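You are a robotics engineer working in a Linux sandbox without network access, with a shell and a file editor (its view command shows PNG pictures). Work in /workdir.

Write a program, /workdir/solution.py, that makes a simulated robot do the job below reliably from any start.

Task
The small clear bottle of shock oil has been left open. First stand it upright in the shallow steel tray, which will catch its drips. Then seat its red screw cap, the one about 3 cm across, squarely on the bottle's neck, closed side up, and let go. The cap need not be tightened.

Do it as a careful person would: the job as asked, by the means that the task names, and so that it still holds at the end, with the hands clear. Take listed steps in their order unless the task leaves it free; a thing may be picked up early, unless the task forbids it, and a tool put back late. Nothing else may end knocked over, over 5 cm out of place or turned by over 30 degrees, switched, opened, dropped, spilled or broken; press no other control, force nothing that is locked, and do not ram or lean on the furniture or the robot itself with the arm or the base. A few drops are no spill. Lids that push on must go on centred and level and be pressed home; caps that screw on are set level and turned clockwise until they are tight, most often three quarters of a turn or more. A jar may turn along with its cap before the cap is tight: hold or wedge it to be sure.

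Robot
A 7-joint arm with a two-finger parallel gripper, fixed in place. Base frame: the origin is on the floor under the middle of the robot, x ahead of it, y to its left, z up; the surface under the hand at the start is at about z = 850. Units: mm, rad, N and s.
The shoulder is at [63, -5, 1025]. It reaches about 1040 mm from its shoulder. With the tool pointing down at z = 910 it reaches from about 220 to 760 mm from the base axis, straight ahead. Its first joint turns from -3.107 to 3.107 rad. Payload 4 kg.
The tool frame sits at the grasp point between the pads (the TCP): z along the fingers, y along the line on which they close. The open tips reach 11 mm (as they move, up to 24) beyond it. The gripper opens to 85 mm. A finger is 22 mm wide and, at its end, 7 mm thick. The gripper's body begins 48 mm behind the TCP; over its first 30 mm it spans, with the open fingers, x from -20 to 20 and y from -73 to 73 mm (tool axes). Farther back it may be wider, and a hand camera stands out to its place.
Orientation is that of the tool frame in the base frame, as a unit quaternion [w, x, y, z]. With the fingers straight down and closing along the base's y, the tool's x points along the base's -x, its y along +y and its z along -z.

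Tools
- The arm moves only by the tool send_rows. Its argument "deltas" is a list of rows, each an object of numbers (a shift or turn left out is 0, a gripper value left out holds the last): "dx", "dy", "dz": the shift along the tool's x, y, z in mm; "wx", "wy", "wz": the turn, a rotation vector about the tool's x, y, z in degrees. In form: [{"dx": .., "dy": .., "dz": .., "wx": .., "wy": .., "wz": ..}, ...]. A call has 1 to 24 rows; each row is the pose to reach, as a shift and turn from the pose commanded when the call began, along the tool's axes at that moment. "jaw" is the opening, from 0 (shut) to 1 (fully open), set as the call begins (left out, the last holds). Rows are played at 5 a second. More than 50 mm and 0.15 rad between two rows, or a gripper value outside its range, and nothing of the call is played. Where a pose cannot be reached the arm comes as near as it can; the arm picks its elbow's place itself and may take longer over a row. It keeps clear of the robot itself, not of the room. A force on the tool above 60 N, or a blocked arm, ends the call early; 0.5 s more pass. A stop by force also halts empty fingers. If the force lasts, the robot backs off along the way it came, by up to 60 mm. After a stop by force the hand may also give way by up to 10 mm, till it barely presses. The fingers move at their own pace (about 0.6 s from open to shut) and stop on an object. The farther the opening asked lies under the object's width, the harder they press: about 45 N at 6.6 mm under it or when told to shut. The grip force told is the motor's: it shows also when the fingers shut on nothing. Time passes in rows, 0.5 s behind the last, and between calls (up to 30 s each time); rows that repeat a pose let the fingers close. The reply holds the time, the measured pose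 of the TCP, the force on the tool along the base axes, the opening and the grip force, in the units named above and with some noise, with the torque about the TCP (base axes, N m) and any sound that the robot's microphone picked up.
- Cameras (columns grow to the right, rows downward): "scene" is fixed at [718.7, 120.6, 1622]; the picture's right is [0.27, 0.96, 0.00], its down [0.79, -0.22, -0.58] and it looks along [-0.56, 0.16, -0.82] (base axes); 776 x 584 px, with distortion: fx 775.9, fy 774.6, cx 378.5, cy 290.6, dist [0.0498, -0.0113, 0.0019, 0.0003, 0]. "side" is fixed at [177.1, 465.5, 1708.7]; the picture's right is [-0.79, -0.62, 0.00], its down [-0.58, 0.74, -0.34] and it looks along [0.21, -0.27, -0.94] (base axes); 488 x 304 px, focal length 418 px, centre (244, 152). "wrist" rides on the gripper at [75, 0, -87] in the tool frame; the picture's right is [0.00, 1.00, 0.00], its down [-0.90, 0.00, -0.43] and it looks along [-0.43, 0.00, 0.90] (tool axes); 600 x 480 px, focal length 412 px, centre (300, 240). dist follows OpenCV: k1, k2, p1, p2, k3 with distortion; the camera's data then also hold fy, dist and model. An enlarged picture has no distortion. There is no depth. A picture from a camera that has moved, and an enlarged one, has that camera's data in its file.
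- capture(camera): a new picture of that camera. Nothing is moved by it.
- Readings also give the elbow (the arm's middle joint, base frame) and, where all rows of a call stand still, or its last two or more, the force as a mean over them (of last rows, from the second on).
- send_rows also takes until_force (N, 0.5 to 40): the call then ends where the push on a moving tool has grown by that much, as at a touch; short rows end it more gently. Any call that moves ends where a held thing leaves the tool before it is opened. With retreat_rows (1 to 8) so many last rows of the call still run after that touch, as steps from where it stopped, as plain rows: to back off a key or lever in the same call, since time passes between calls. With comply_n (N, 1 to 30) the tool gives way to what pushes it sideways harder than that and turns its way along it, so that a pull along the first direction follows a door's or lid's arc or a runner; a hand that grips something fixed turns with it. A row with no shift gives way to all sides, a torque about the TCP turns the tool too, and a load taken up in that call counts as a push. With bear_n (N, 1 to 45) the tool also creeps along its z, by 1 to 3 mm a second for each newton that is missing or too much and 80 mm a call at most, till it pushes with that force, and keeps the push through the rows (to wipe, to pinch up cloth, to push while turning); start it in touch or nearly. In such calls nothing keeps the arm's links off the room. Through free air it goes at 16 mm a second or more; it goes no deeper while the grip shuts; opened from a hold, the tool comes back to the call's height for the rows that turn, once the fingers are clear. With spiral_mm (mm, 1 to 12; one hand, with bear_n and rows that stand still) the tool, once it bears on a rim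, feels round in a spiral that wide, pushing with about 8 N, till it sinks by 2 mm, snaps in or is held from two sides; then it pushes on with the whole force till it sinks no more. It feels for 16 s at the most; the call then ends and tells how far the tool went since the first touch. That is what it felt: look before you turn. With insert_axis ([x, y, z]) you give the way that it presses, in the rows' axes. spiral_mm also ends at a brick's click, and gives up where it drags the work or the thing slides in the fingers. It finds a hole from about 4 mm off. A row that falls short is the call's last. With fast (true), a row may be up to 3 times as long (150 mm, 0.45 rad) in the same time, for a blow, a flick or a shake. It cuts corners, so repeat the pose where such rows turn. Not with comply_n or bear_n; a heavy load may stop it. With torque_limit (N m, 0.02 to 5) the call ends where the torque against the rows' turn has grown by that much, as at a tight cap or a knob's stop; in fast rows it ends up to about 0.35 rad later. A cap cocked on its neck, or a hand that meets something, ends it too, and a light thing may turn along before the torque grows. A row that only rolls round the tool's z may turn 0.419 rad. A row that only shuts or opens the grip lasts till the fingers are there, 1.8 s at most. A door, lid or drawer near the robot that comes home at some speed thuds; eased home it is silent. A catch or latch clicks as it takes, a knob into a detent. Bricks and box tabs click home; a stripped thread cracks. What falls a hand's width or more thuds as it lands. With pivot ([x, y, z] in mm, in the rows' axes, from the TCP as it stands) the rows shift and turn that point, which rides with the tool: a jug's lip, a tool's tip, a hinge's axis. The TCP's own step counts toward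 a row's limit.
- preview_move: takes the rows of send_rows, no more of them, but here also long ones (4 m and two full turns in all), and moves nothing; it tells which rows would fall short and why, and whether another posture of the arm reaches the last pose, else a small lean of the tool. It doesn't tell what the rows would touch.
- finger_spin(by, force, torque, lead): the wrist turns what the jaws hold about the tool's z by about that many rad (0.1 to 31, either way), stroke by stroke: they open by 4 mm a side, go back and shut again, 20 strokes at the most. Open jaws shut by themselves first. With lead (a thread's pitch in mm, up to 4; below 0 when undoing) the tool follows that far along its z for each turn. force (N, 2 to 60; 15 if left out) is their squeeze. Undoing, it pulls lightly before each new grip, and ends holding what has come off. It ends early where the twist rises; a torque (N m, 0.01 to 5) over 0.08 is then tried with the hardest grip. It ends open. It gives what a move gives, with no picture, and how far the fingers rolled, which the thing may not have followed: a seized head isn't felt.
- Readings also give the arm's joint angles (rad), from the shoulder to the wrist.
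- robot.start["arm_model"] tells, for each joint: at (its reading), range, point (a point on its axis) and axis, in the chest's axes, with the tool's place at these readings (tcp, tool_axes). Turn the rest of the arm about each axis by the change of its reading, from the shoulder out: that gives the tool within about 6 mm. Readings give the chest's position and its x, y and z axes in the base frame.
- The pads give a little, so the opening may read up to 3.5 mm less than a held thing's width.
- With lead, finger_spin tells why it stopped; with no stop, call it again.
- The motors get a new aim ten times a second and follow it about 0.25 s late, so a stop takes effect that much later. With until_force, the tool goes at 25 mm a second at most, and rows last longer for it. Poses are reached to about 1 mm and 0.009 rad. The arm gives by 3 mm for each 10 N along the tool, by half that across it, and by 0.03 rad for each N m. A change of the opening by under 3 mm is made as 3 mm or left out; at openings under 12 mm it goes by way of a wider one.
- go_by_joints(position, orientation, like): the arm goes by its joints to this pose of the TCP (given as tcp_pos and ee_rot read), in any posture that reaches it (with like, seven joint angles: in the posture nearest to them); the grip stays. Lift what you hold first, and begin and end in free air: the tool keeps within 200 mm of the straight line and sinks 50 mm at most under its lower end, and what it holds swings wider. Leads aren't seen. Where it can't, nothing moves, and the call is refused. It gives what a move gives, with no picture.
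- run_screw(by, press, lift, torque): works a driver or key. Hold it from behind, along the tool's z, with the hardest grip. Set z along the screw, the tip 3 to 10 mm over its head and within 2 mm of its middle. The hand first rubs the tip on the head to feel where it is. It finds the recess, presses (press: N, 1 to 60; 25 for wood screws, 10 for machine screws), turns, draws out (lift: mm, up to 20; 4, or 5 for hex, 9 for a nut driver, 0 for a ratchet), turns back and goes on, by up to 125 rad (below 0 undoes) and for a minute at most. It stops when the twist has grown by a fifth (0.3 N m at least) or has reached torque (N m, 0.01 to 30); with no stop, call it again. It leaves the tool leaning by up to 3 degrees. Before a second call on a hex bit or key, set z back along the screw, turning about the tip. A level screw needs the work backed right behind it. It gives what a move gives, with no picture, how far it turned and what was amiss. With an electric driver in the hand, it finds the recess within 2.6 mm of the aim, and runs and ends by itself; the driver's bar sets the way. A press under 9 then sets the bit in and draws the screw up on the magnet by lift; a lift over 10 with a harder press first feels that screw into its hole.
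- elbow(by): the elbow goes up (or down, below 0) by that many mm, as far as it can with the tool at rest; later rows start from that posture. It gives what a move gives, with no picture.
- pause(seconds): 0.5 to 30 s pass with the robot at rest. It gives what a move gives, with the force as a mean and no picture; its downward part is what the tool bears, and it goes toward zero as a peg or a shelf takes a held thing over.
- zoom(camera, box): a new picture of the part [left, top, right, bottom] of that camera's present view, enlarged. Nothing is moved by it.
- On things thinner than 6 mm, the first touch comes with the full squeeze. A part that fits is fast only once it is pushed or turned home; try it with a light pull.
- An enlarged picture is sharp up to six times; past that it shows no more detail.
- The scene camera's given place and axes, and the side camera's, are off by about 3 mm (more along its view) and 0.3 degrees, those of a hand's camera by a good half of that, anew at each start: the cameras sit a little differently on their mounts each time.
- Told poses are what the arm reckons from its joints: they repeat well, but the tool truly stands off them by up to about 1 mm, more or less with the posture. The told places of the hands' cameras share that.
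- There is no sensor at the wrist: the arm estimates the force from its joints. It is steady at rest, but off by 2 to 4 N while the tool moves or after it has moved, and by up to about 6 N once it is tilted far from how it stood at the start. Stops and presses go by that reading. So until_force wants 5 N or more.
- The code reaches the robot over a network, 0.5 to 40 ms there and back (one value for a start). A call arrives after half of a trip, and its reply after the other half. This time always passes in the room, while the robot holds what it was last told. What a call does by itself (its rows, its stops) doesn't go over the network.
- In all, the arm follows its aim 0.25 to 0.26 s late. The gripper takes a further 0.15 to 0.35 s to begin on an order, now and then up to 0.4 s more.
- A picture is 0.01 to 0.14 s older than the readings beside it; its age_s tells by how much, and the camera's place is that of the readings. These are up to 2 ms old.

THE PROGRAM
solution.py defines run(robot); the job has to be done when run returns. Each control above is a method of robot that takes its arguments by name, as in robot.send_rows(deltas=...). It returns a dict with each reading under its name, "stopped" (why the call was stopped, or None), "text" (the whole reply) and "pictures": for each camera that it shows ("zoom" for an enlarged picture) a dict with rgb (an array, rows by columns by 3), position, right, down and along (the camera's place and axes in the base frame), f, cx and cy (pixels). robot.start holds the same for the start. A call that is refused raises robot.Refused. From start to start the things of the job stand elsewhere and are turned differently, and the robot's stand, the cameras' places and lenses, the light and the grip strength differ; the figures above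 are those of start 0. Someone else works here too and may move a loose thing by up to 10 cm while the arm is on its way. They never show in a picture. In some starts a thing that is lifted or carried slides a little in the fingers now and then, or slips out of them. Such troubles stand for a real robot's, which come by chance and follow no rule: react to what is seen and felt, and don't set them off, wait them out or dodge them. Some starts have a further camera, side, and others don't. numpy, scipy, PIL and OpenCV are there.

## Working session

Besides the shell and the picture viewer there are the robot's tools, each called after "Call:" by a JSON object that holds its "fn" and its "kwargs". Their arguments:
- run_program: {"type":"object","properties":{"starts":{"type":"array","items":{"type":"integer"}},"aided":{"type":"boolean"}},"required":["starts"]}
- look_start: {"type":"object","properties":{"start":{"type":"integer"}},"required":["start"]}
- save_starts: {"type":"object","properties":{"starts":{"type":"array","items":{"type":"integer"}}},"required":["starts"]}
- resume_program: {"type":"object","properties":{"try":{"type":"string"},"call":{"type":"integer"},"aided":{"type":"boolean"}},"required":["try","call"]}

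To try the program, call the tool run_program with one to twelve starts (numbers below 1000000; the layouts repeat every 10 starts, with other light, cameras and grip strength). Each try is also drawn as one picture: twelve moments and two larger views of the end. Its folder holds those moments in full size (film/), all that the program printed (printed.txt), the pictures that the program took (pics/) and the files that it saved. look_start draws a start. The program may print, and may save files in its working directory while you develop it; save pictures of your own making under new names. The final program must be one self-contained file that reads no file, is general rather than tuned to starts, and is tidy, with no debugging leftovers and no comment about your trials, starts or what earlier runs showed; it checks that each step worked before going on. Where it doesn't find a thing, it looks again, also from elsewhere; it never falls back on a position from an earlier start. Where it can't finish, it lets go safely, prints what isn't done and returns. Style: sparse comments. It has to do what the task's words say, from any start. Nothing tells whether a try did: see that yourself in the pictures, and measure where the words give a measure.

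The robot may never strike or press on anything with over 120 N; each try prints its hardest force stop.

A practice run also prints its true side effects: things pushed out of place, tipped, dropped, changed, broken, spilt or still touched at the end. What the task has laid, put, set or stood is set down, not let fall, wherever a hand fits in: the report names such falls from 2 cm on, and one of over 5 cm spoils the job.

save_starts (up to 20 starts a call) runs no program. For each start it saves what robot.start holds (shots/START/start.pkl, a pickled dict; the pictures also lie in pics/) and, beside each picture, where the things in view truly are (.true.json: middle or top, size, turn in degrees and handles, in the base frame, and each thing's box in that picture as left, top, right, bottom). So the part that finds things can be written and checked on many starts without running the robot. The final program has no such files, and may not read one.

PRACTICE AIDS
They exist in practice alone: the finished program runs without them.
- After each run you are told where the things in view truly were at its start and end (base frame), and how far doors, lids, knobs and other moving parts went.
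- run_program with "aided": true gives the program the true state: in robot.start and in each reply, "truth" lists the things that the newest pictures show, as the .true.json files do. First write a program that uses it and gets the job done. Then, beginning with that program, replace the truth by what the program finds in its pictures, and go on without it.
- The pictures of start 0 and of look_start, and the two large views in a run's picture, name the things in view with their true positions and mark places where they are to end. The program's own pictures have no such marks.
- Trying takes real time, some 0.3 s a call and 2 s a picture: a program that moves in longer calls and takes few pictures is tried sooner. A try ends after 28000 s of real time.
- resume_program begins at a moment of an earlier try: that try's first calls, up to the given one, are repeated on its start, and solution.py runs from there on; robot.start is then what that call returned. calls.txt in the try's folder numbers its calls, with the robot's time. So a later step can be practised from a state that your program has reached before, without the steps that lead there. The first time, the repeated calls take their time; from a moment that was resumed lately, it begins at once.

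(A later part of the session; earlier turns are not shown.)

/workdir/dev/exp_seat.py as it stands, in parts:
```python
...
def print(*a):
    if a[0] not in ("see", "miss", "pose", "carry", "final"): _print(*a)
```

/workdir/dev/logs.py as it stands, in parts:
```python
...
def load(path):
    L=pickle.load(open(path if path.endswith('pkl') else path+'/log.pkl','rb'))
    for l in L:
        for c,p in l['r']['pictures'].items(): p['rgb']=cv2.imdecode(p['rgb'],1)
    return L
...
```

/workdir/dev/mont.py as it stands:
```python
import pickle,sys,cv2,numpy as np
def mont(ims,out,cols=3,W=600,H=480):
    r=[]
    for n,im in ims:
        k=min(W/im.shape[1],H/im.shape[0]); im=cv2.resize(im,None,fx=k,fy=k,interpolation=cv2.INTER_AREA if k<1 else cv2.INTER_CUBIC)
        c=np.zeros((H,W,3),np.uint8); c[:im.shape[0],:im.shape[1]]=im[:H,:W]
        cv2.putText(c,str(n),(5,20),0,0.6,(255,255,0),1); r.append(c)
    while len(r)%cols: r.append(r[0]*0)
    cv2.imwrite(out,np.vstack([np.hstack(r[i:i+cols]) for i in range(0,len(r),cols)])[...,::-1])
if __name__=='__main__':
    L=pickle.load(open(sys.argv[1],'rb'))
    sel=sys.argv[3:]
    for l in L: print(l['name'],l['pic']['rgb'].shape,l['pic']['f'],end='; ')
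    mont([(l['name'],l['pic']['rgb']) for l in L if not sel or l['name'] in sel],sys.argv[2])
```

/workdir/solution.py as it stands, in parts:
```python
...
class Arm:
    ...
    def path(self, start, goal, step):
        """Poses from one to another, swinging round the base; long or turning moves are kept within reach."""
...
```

Call:
{"fn": "run_program", "kwargs": {"starts": [310570,421681,532792,643803,754914,865025,976136,187247,298358,309469]}}

```text
start 310570: the program ran to its end; ended at 108 s after 82 calls; force stops 0; side effects: none; picture: runs/036_start310570/film.png
truly, at the start (base frame, mm): shock oil bottle middle [455.0, 391.0, 906.0], turned -8.0 degrees; steel parts tray top [314.0, 399.0, 852.0], turned -45.0 degrees; lid middle [441.0, 159.0, 858.0], turned -45.0 degrees
truly, at the end (base frame, mm): shock oil bottle middle [314.0, 401.0, 908.0], turned 5.0 degrees; steel parts tray top [314.0, 399.0, 852.0], turned -45.0 degrees; lid middle [314.0, 401.0, 963.0], turned -10.0 degrees; steel parts tray middle [314.0, 399.0, 860.0], turned -45.0 degrees; front right wheel middle [644.0, 390.0, 966.0], turned to -0.0 degrees (shut 0.0, open 360.0); cream pack balance plug middle [694.0, 446.0, 988.0], turned 10.0 degrees
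truly, parts that move: front right wheel turns from 0 (shut) to 360 (open) degrees: -0 at the start, -0 to -0 on the way, -0 at the end; steering tie rod turns from 0 (shut) to 30 (open) degrees: -0 at the start, -0 to -0 on the way, -0 at the end; battery strap turns from 0 (shut) to 180 (open) degrees: 180 at the start, 180 to 180 on the way, 180 at the end; front left wheel turns from 0 (shut) to 360 (open) degrees: -0 at the start, -0 to -0 on the way, -0 at the end; radio power switch slides from 0 (shut) to 10 (open) mm: 0 at the start, 0 to 0 on the way, 0 at the end; rear axle turns from 0 (shut) to 11 (open) degrees: 9 at the start, 9 to 9 on the way, 9 at the end; left steering knuckle turns from 0 (shut) to 28 (open) degrees: 0 at the start, 0 to 0 on the way, 0 at the end
Done: the bottle stands in the tray and its cap sits on the neck.

start 421681: the program ran to its end; ended at 91 s after 77 calls; force stops 0; side effects: none; picture: runs/036_start421681/film.png
truly, at the start (base frame, mm): shock oil bottle middle [501.0, 364.0, 906.0], turned -175.0 degrees; steel parts tray top [475.0, 490.0, 852.0], turned -45.0 degrees; lid middle [602.0, 249.0, 858.0], turned -45.0 degrees; steel parts tray middle [475.0, 490.0, 860.0], turned -45.0 degrees
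truly, at the end (base frame, mm): shock oil bottle middle [476.0, 490.0, 908.0], turned -165.0 degrees; steel parts tray top [475.0, 490.0, 852.0], turned -45.0 degrees; lid middle [476.0, 490.0, 963.0], turned -20.0 degrees; steel parts tray middle [475.0, 490.0, 860.0], turned -45.0 degrees; front right wheel middle [714.0, 390.0, 966.0], turned to -0.0 degrees (shut 0.0, open 360.0); cream pack balance plug middle [765.0, 446.0, 988.0], turned 10.0 degrees; battery strap middle [773.0, 465.0, 1003.0], turned to 180.0 degrees (shut 0.0, open 180.0); cream pack plug middle [776.0, 483.0, 1009.0], turned 142.0 degrees; balance wire middle [778.0, 440.0, 995.0]; balance wire middle [780.0, 437.0, 996.0]; steering tie rod middle [741.0, 342.0, 957.0], turned to -0.0 degrees (shut 0.0, open 30.0); balance wire middle [782.0, 441.0, 996.0]; radio power switch middle [513.0, 768.0, 892.0], slid to 0.0 (shut 0.0, open 10.0); pack wire middle [791.0, 460.0, 1002.0]; steering stick middle [572.0, 762.0, 913.0], turned to -0.0 degrees (shut 0.0, open 25.0); pack wire middle [794.0, 463.0, 1003.0]
truly, parts that move: front right wheel turns from 0 (shut) to 360 (open) degrees: -0 at the start, -0 to -0 on the way, -0 at the end; battery strap turns from 0 (shut) to 180 (open) degrees: 180 at the start, 180 to 180 on the way, 180 at the end; steering stick turns from 0 (shut) to 25 (open) degrees: -0 at the start, -0 to -0 on the way, -0 at the end; steering tie rod turns from 0 (shut) to 30 (open) degrees: -0 at the start, -0 to -0 on the way, -0 at the end; radio power switch slides from 0 (shut) to 10 (open) mm: 0 at the start, 0 to 0 on the way, 0 at the end; left steering knuckle turns from 0 (shut) to 28 (open) degrees: 0 at the start, 0 to 0 on the way, 0 at the end; front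 left wheel turns from 0 (shut) to 360 (open) degrees: -0 at the start, -0 to -0 on the way, -0 at the end
Done: the bottle stands in the tray and its cap sits on the neck.

start 532792: the program ran to its end; ended at 105 s after 89 calls; force stops 0; side effects: none; picture: runs/036_start532792/film.png
truly, at the start (base frame, mm): shock oil bottle middle [571.0, 392.0, 906.0], turned 38.0 degrees; steel parts tray top [363.0, 448.0, 852.0], turned -45.0 degrees; lid middle [490.0, 207.0, 858.0], turned -45.0 degrees; steel parts tray middle [363.0, 448.0, 860.0], turned -45.0 degrees; steering tie rod middle [706.0, 377.0, 957.0], turned to -0.0 degrees (shut 0.0, open 30.0); front right wheel middle [679.0, 425.0, 966.0], turned to -0.0 degrees (shut 0.0, open 360.0); front left wheel middle [751.0, 353.0, 938.0], turned to -0.0 degrees (shut 0.0, open 360.0); light kit lead middle [692.0, 430.0, 859.0], turned -45.0 degrees; cream pack balance plug middle [729.0, 481.0, 988.0], turned 10.0 degrees; balance wire middle [745.0, 472.0, 996.0]; balance wire middle [743.0, 475.0, 995.0]; balance wire middle [746.0, 476.0, 996.0]
truly, at the end (base frame, mm): shock oil bottle middle [362.0, 448.0, 908.0], turned 56.0 degrees; steel parts tray top [363.0, 448.0, 852.0], turned -45.0 degrees; lid middle [362.0, 448.0, 963.0], turned -15.0 degrees; steel parts tray middle [363.0, 448.0, 860.0], turned -45.0 degrees; front right wheel middle [679.0, 425.0, 966.0], turned to -0.0 degrees (shut 0.0, open 360.0); steering tie rod middle [706.0, 377.0, 957.0], turned to -0.0 degrees (shut 0.0, open 30.0); cream pack balance plug middle [729.0, 481.0, 988.0], turned 10.0 degrees; battery strap middle [738.0, 500.0, 1003.0], turned to 180.0 degrees (shut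 0.0, open 180.0); balance wire middle [743.0, 475.0, 995.0]; balance wire middle [745.0, 472.0, 996.0]; cream pack plug middle [740.0, 518.0, 1009.0], turned 142.0 degrees
truly, parts that move: steering tie rod turns from 0 (shut) to 30 (open) degrees: -0 at the start, -0 to -0 on the way, -0 at the end; front right wheel turns from 0 (shut) to 360 (open) degrees: -0 at the start, -0 to -0 on the way, -0 at the end; front left wheel turns from 0 (shut) to 360 (open) degrees: -0 at the start, -0 to -0 on the way, -0 at the end; battery strap turns from 0 (shut) to 180 (open) degrees: 180 at the start, 180 to 180 on the way, 180 at the end; steering servo arm turns from 0 (shut) to 30 (open) degrees: 0 at the start, 0 to 0 on the way, 0 at the end
Done: the bottle stands in the tray and its cap sits on the neck.

start 643803: the program ran to its end; ended at 113 s after 82 calls; force stops 0; side effects: none; picture: runs/036_start643803/film.png
truly, at the start (base frame, mm): shock oil bottle middle [633.0, 120.0, 906.0], turned -132.0 degrees; steel parts tray top [527.0, 470.0, 852.0], turned -45.0 degrees; lid middle [654.0, 230.0, 858.0], turned -45.0 degrees
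truly, at the end (base frame, mm): shock oil bottle middle [528.0, 470.0, 908.0], turned -99.0 degrees; steel parts tray top [527.0, 470.0, 852.0], turned -45.0 degrees; lid middle [528.0, 470.0, 963.0], turned -21.0 degrees; steel parts tray middle [527.0, 470.0, 860.0], turned -45.0 degrees; front right wheel middle [750.0, 354.0, 966.0], turned to -0.0 degrees (shut 0.0, open 360.0); cream pack plug middle [811.0, 447.0, 1009.0], turned 142.0 degrees; battery strap middle [809.0, 430.0, 1003.0], turned to 180.0 degrees (shut 0.0, open 180.0); radio power switch middle [548.0, 733.0, 892.0], slid to 0.0 (shut 0.0, open 10.0); steering stick middle [608.0, 727.0, 913.0], turned to -0.0 degrees (shut 0.0, open 25.0); steering tie rod middle [776.0, 307.0, 957.0], turned to -0.0 degrees (shut 0.0, open 30.0); radio transmitter middle [575.0, 759.0, 869.0], turned -45.0 degrees; light kit lead middle [763.0, 360.0, 859.0], turned -45.0 degrees; throttle stick middle [543.0, 792.0, 913.0], turned to 0.0 degrees (shut 0.0, open 25.0); battery pack middle [855.0, 387.0, 989.0], turned -45.0 degrees; crawler chassis middle [844.0, 377.0, 967.0], turned -45.0 degrees; rear right wheel middle [859.0, 464.0, 966.0], turned to -0.0 degrees (shut 0.0, open 360.0)
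truly, parts that move: steering tie rod turns from 0 (shut) to 30 (open) degrees: -0 at the start, -0 to -0 on the way, -0 at the end; front right wheel turns from 0 (shut) to 360 (open) degrees: -0 at the start, -0 to -0 on the way, -0 at the end; left steering knuckle turns from 0 (shut) to 28 (open) degrees: 0 at the start, 0 to 0 on the way, 0 at the end; front left wheel turns from 0 (shut) to 360 (open) degrees: -0 at the start, -0 to -0 on the way, -0 at the end; battery strap turns from 0 (shut) to 180 (open) degrees: 180 at the start, 180 to 180 on the way, 180 at the end; rear right wheel turns from 0 (shut) to 360 (open) degrees: -0 at the start, -0 to -0 on the way, -0 at the end; steering stick turns from 0 (shut) to 25 (open) degrees: -0 at the start, -0 to -0 on the way, -0 at the end; throttle stick turns from 0 (shut) to 25 (open) degrees: 0 at the start, 0 to 0 on the way, 0 at the end
Done: the bottle stands in the tray and its cap sits on the neck.

start 754914: the program ran to its end; ended at 113 s after 76 calls; force stops 0; side effects: none; picture: runs/036_start754914/film.png
truly, at the start (base frame, mm): shock oil bottle middle [452.0, 246.0, 906.0], turned -107.0 degrees; steel parts tray top [343.0, 357.0, 852.0], turned -45.0 degrees; lid middle [470.0, 117.0, 858.0], turned -45.0 degrees
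truly, at the end (base frame, mm): shock oil bottle middle [342.0, 359.0, 908.0], turned -87.0 degrees; steel parts tray top [343.0, 357.0, 852.0], turned -45.0 degrees; lid middle [342.0, 359.0, 963.0], turned -5.0 degrees; steel parts tray middle [343.0, 357.0, 860.0], turned -45.0 degrees; front right wheel middle [679.0, 354.0, 966.0], turned to -0.0 degrees (shut 0.0, open 360.0); right steering knuckle middle [687.0, 347.0, 963.0], turned to 0.0 degrees (shut 0.0, open 28.0); steering tie rod middle [706.0, 307.0, 957.0], turned to -0.0 degrees (shut 0.0, open 30.0)
truly, parts that move: front right wheel turns from 0 (shut) to 360 (open) degrees: -0 at the start, -0 to -0 on the way, -0 at the end; right steering knuckle turns from 0 (shut) to 28 (open) degrees: 0 at the start, 0 to 0 on the way, 0 at the end; steering tie rod turns from 0 (shut) to 30 (open) degrees: -0 at the start, -0 to -0 on the way, -0 at the end; front left wheel turns from 0 (shut) to 360 (open) degrees: -0 at the start, -0 to -0 on the way, -0 at the end; rear right wheel turns from 0 (shut) to 360 (open) degrees: -0 at the start, -0 to -0 on the way, -0 at the end
Done: the bottle stands in the tray and its cap sits on the neck.

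start 865025: the program ran to its end; ended at 101 s after 74 calls; force stops 0; side effects: none; picture: runs/036_start865025/film.png
truly, at the start (base frame, mm): shock oil bottle middle [544.0, 460.0, 906.0], turned 108.0 degrees; steel parts tray top [379.0, 393.0, 852.0], turned -45.0 degrees; lid middle [506.0, 153.0, 858.0], turned -45.0 degrees
truly, at the end (base frame, mm): shock oil bottle middle [378.0, 395.0, 908.0], turned 116.0 degrees; steel parts tray top [379.0, 393.0, 852.0], turned -45.0 degrees; lid middle [378.0, 395.0, 963.0], turned -13.0 degrees; steel parts tray middle [379.0, 393.0, 860.0], turned -45.0 degrees; front right wheel middle [714.0, 390.0, 966.0], turned to -0.0 degrees (shut 0.0, open 360.0); right steering knuckle middle [722.0, 382.0, 963.0], turned to 0.0 degrees (shut 0.0, open 28.0); steering tie rod middle [741.0, 342.0, 957.0], turned to -0.0 degrees (shut 0.0, open 30.0); steering servo arm middle [747.0, 346.0, 962.0], turned to 0.0 degrees (shut 0.0, open 30.0)
truly, parts that move: front right wheel turns from 0 (shut) to 360 (open) degrees: -0 at the start, -0 to -0 on the way, -0 at the end; right steering knuckle turns from 0 (shut) to 28 (open) degrees: 0 at the start, 0 to 0 on the way, 0 at the end; steering tie rod turns from 0 (shut) to 30 (open) degrees: -0 at the start, -0 to -0 on the way, -0 at the end; steering servo arm turns from 0 (shut) to 30 (open) degrees: 0 at the start, 0 to 0 on the way, 0 at the end; front left wheel turns from 0 (shut) to 360 (open) degrees: -0 at the start, -0 to -0 on the way, -0 at the end; charger mode key slides from 0 (shut) to 1 (open) mm: -0 at the start, -0 to -0 on the way, -0 at the end; charger minus key slides from 0 (shut) to 1 (open) mm: -0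 at the start, -0 to -0 on the way, -0 at the end; battery strap turns from 0 (shut) to 180 (open) degrees: 180 at the start, 180 to 180 on the way, 180 at the end
Done: the bottle stands in the tray and its cap sits on the neck.

start 976136: the program ran to its end; ended at 94 s after 77 calls; force stops 0; side effects: none; picture: runs/036_start976136/film.png
truly, at the start (base frame, mm): shock oil bottle middle [503.0, 305.0, 906.0], turned -76.0 degrees; steel parts tray top [494.0, 508.0, 852.0], turned -45.0 degrees; lid middle [621.0, 267.0, 858.0], turned -45.0 degrees
truly, at the end (base frame, mm): shock oil bottle middle [493.0, 508.0, 908.0], turned -61.0 degrees; steel parts tray top [494.0, 508.0, 852.0], turned -45.0 degrees; lid middle [493.0, 508.0, 963.0], turned -22.0 degrees; steel parts tray middle [494.0, 508.0, 860.0], turned -45.0 degrees; front right wheel middle [715.0, 390.0, 966.0], turned to -0.0 degrees (shut 0.0, open 360.0); right steering knuckle middle [722.0, 382.0, 963.0], turned to 0.0 degrees (shut 0.0, open 28.0); cream pack balance plug middle [765.0, 446.0, 988.0], turned 10.0 degrees; battery strap middle [773.0, 465.0, 1003.0], turned to 180.0 degrees (shut 0.0, open 180.0); balance wire middle [778.0, 440.0, 995.0]; radio power switch middle [513.0, 768.0, 892.0], slid to 0.0 (shut 0.0, open 10.0); balance wire middle [780.0, 437.0, 996.0]; steering stick middle [573.0, 762.0, 913.0], turned to -0.0 degrees (shut 0.0, open 25.0); balance wire middle [782.0, 440.0, 996.0]; steering tie rod middle [741.0, 342.0, 957.0], turned to -0.0 degrees (shut 0.0, open 30.0); steering servo arm middle [747.0, 346.0, 962.0], turned to 0.0 degrees (shut 0.0, open 30.0); radio transmitter middle [540.0, 794.0, 869.0],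 turned -45.0 degrees
truly, parts that move: front right wheel turns from 0 (shut) to 360 (open) degrees: -0 at the start, -0 to -0 on the way, -0 at the end; right steering knuckle turns from 0 (shut) to 28 (open) degrees: 0 at the start, 0 to 0 on the way, 0 at the end; battery strap turns from 0 (shut) to 180 (open) degrees: 180 at the start, 180 to 180 on the way, 180 at the end; radio power switch slides from 0 (shut) to 10 (open) mm: 0 at the start, 0 to 0 on the way, 0 at the end; steering stick turns from 0 (shut) to 25 (open) degrees: -0 at the start, -0 to -0 on the way, -0 at the end; steering tie rod turns from 0 (shut) to 30 (open) degrees: -0 at the start, -0 to -0 on the way, -0 at the end; steering servo arm turns from 0 (shut) to 30 (open) degrees: 0 at the start, 0 to 0 on the way, 0 at the end; front left wheel turns from 0 (shut) to 360 (open) degrees: -0 at the start, -0 to -0 on the way, -0 at the end
Done: the bottle stands in the tray and its cap sits on the neck.

start 187247: the program ran to its end; ended at 95 s after 76 calls; force stops 0; side effects: none; picture: runs/036_start187247/film.png
truly, at the start (base frame, mm): shock oil bottle middle [489.0, 438.0, 906.0], turned 14.0 degrees; steel parts tray top [367.0, 381.0, 852.0], turned -45.0 degrees; lid middle [494.0, 141.0, 858.0], turned -45.0 degrees; steel parts tray middle [367.0, 381.0, 860.0], turned -45.0 degrees
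truly, at the end (base frame, mm): shock oil bottle middle [366.0, 380.0, 908.0], turned 19.0 degrees; steel parts tray top [367.0, 381.0, 852.0], turned -45.0 degrees; lid middle [366.0, 380.0, 963.0], turned -11.0 degrees; steel parts tray middle [367.0, 381.0, 860.0], turned -45.0 degrees; front right wheel middle [715.0, 390.0, 966.0], turned to -0.0 degrees (shut 0.0, open 360.0)
truly, parts that move: front right wheel turns from 0 (shut) to 360 (open) degrees: -0 at the start, -0 to -0 on the way, -0 at the end; steering tie rod turns from 0 (shut) to 30 (open) degrees: -0 at the start, -0 to -0 on the way, -0 at the end; battery strap turns from 0 (shut) to 180 (open) degrees: 180 at the start, 180 to 180 on the way, 180 at the end; front left wheel turns from 0 (shut) to 360 (open) degrees: -0 at the start, -0 to -0 on the way, -0 at the end; rear right wheel turns from 0 (shut) to 360 (open) degrees: -0 at the start, -0 to -0 on the way, -0 at the end; charger mode key slides from 0 (shut) to 1 (open) mm: -0 at the start, -0 to -0 on the way, -0 at the end
Done: the bottle stands in the tray and its cap sits on the neck.

start 298358: the program ran to its end; ended at 100 s after 79 calls; force stops 0; side effects: none; picture: runs/036_start298358/film.png
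truly, at the start (base frame, mm): shock oil bottle middle [443.0, 236.0, 906.0], turned 140.0 degrees; steel parts tray top [336.0, 421.0, 852.0], turned -45.0 degrees; lid middle [463.0, 180.0, 858.0], turned -45.0 degrees
truly, at the end (base frame, mm): shock oil bottle middle [336.0, 421.0, 908.0], turned 165.0 degrees; steel parts tray top [336.0, 421.0, 852.0], turned -45.0 degrees; lid middle [336.0, 421.0, 963.0], turned -12.0 degrees; steel parts tray middle [336.0, 421.0, 860.0], turned -45.0 degrees; front right wheel middle [644.0, 390.0, 966.0], turned to -0.0 degrees (shut 0.0, open 360.0); steering tie rod middle [670.0, 342.0, 957.0], turned to -0.0 degrees (shut 0.0, open 30.0); battery strap middle [703.0, 465.0, 1003.0], turned to 180.0 degrees (shut 0.0, open 180.0); cream pack plug middle [705.0, 483.0, 1009.0], turned 142.0 degrees; light kit lead middle [656.0, 395.0, 859.0], turned -45.0 degrees; pack wire middle [721.0, 460.0, 1002.0]
truly, parts that move: steering tie rod turns from 0 (shut) to 30 (open) degrees: -0 at the start, -0 to -0 on the way, -0 at the end; front right wheel turns from 0 (shut) to 360 (open) degrees: -0 at the start, -0 to -0 on the way, -0 at the end; front left wheel turns from 0 (shut) to 360 (open) degrees: -0 at the start, -0 to -0 on the way, -0 at the end; battery strap turns from 0 (shut) to 180 (open) degrees: 180 at the start, 180 to 180 on the way, 180 at the end; rear right wheel turns from 0 (shut) to 360 (open) degrees: -0 at the start, -0 to -0 on the way, -0 at the end; radio power switch slides from 0 (shut) to 10 (open) mm: 0 at the start, 0 to 0 on the way, 0 at the end
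Done: the bottle stands in the tray and its cap sits on the neck.

start 309469: the program ran to its end; ended at 96 s after 80 calls; force stops 0; side effects: none; picture: runs/036_start309469/film.png
truly, at the start (base frame, mm): shock oil bottle middle [457.0, 327.0, 906.0], turned 62.0 degrees; steel parts tray top [436.0, 520.0, 852.0], turned -45.0 degrees; lid middle [563.0, 280.0, 858.0], turned -45.0 degrees; steering tie rod middle [670.0, 342.0, 957.0], turned to -0.0 degrees (shut 0.0, open 30.0); front right wheel middle [644.0, 390.0, 966.0], turned to -0.0 degrees (shut 0.0, open 360.0)
truly, at the end (base frame, mm): shock oil bottle middle [435.0, 519.0, 908.0], turned 77.0 degrees; steel parts tray top [436.0, 520.0, 852.0], turned -45.0 degrees; lid middle [435.0, 519.0, 963.0], turned -21.0 degrees; steel parts tray middle [436.0, 520.0, 860.0], turned -45.0 degrees; front right wheel middle [644.0, 390.0, 966.0], turned to -0.0 degrees (shut 0.0, open 360.0); cream pack plug middle [705.0, 482.0, 1009.0], turned 141.0 degrees; cream pack balance plug middle [694.0, 446.0, 988.0], turned 10.0 degrees; battery strap middle [703.0, 465.0, 1003.0], turned to 180.0 degrees (shut 0.0, open 180.0); balance wire middle [708.0, 440.0, 995.0]; balance wire middle [709.0, 437.0, 996.0]; balance wire middle [711.0, 440.0, 996.0]; steering stick middle [502.0, 762.0, 913.0], turned to -0.0 degrees (shut 0.0, open 25.0); pack wire middle [721.0, 460.0, 1002.0]; radio power switch middle [443.0, 768.0, 892.0], slid to 0.0 (shut 0.0, open 10.0); pack wire middle [724.0, 462.0, 1003.0]; steering tie rod middle [670.0, 342.0, 957.0], turned to -0.0 degrees (shut 0.0, open 30.0)
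truly, parts that move: steering tie rod turns from 0 (shut) to 30 (open) degrees: -0 at the start, -0 to -0 on the way, -0 at the end; front right wheel turns from 0 (shut) to 360 (open) degrees: -0 at the start, -0 to -0 on the way, -0 at the end; battery strap turns from 0 (shut) to 180 (open) degrees: 180 at the start, 180 to 180 on the way, 180 at the end; steering stick turns from 0 (shut) to 25 (open) degrees: -0 at the start, -0 to -0 on the way, -0 at the end; radio power switch slides from 0 (shut) to 10 (open) mm: 0 at the start, 0 to 0 on the way, 0 at the end; front left wheel turns from 0 (shut) to 360 (open) degrees: -0 at the start, -0 to -0 on the way, -0 at the end; steering servo arm turns from 0 (shut) to 30 (open) degrees: 0 at the start, 0 to 0 on the way, 0 at the end; left steering knuckle turns from 0 (shut) to 28 (open) degrees: 0 at the start, 0 to 0 on the way, 0 at the end
Done: the bottle stands in the tray and its cap sits on the neck.
```

```bash
cd /workdir; python - <<'EOF'
import sys; sys.path.insert(0,'dev')
import cv2,glob
from mont import mont
ims=[]
for d in sorted(glob.glob('runs/036_*')):
    f=sorted(glob.glob(d+'/pics/*zoom*.png'))[-1]
    ims.append((d.split('start')[1],cv2.imread(f)[...,::-1].copy()))
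mont(ims,'dev/a.png',5,340,272)
EOF
md5sum solution.py runs/036_start309469/solution.py
```

```text
d6f490c6d29e89a7d8f24a4a13a0df05  solution.py
d6f490c6d29e89a7d8f24a4a13a0df05  runs/036_start309469/solution.py
```

View /workdir/dev/a.png

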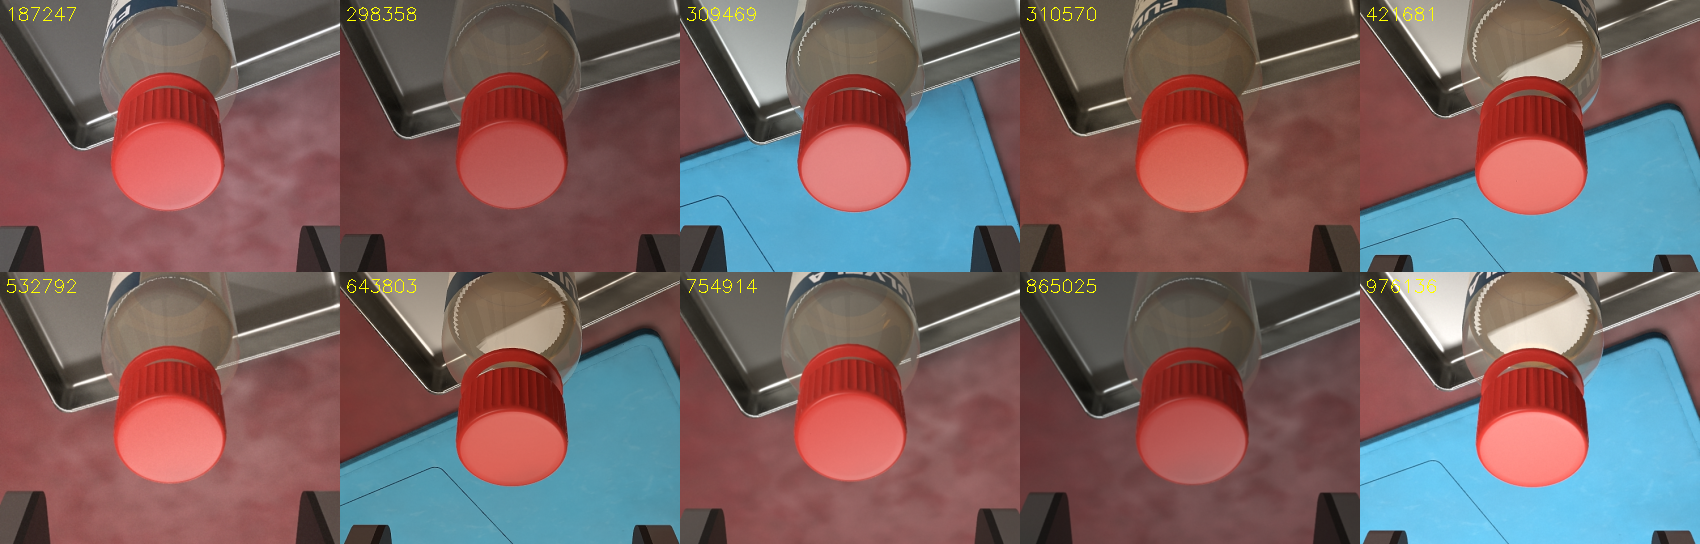

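View /workdir/runs/036_start643803/film.png

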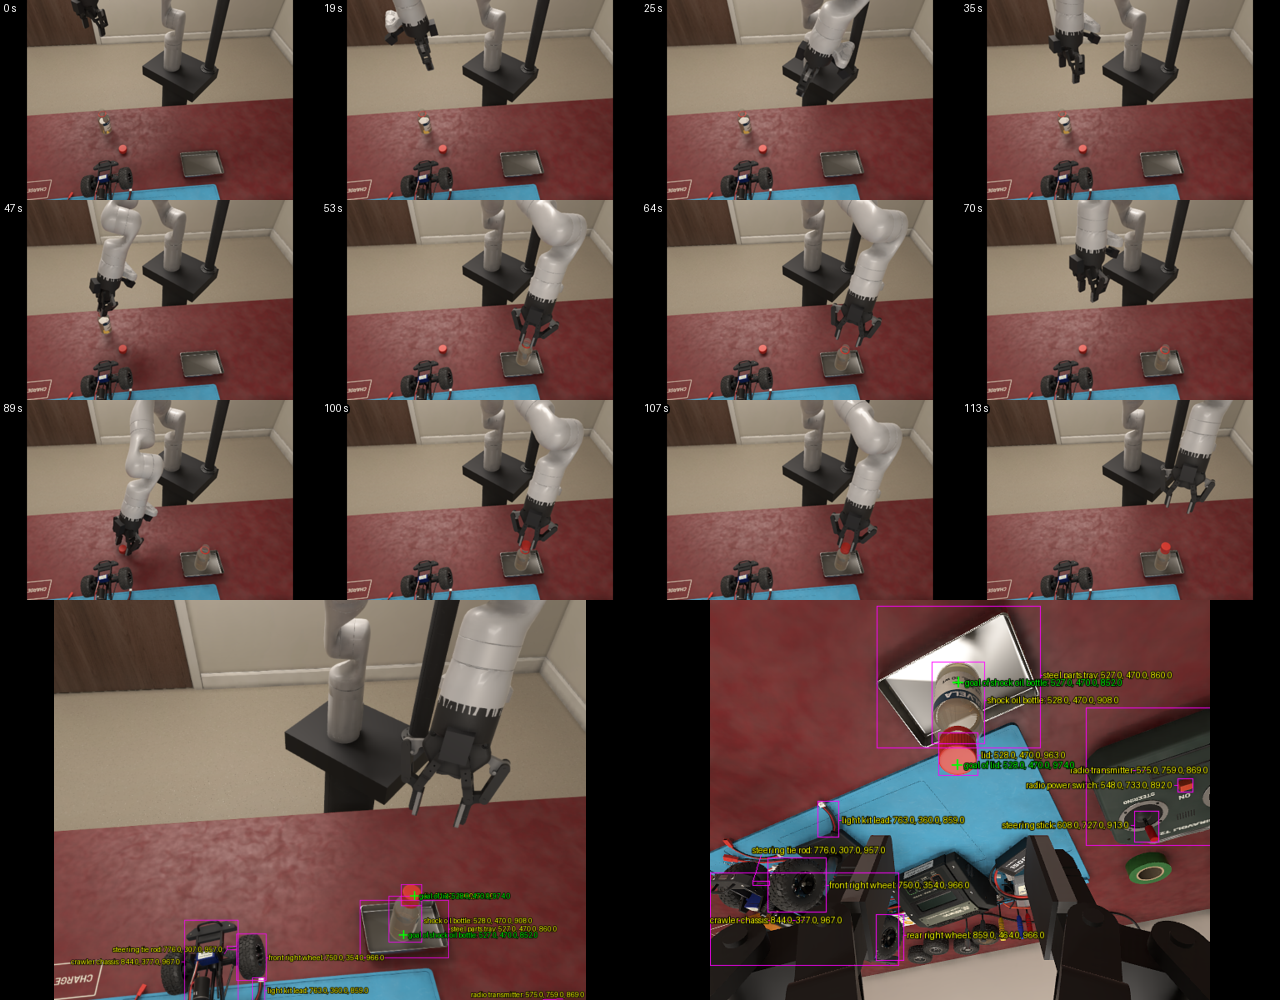

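```bash
cd /workdir; python - <<'EOF'
import json
d=json.load(open('shots/0/pics/000_scene.true.json'))
d=d if isinstance(d,list) else d.get('things',d)
for t in d:
    s=json.dumps(t)
    if any(k in s for k in ('lid','bottle','goal','tray')): print(s[:600])
EOF
cat dev/exp_seat.py | head -60
```

```text
{"name": "shock oil bottle", "centre": [455.0, 391.0, 906.0], "size": [42.0, 42.0, 113.0], "yaw": -8.0, "tilt": 0, "foot_top_z": [850.0, 963.0], "box": [541, 404, 599, 481]}
{"name": "steel parts tray", "top": [314.0, 399.0, 852.0], "size": [108.0, 66.0], "yaw": -45.0}
{"name": "lid", "centre": [441.0, 159.0, 858.0], "size": [28.0, 28.0, 16.0], "yaw": -45.0, "tilt": 0, "foot_top_z": [850.0, 866.0], "box": [329, 489, 358, 521]}
{"name": "steel parts tray", "centre": [314.0, 399.0, 860.0], "size": [130.0, 85.0, 20.0], "yaw": -45.0, "tilt": 0, "foot_top_z": [850.0, 870.0], "box": [463, 287, 577, 408]}


_seat = Job.seat_cap


def _exp(self):
    import pickle
    arm = self.arm
    rng = np.random.default_rng(int(abs(arm.pose[0]) * 10))
    out = []
    def rel(cap, collar):
        d = cap.centre - collar.centre
        return [d @ heading(arm.pose[3]), d @ heading(arm.pose[3] + 90), d[2], np.degrees(np.arcsin(cap.axis @ heading(arm.pose[3]))), cap.score, collar.score]
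    cap, collar = self.see_held_cap()
    for k in range(26):
        nudge = rng.uniform(-1.6, 1.6) * heading(arm.pose[3]) + rng.uniform(-1.2, 1.2) * heading(arm.pose[3] + 90)
        arm.shift(collar.centre + (CAP_ON_RIM + 2.5) * UP + nudge - cap.centre, step=8)
        arm.settle()
        cap, collar = self.see_held_cap()
        a = rel(cap, collar); p0 = arm.point; c0 = collar.centre
        arm.shift((CAP_SEATED - CAP_ON_RIM - 7) * UP, step=1.5, touch=5.0)
        cap, collar = self.see_held_cap()
        b = rel(cap, collar); d = arm.point - p0; dc = collar.centre - c0
        out.append(a + b + [d @ heading(arm.pose[3]), d @ heading(arm.pose[3] + 90), d[2], dc @ heading(arm.pose[3]), dc @ heading(arm.pose[3] + 90), arm.pose[3], arm.pose[4], self.arm.robot.log.__len__()])
        np.save("trials.npy", np.array(out))
        arm.shift((CAP_ON_RIM + 3 - (cap.centre - collar.centre)[2]) * UP, step=3)
        cap, collar = self.see_held_cap()
    _seat(self)


Job.seat_cap = _exp
_print = print
def print(*a):
    if a[0] not in ("see", "miss", "pose", "carry", "final"): _print(*a)
```

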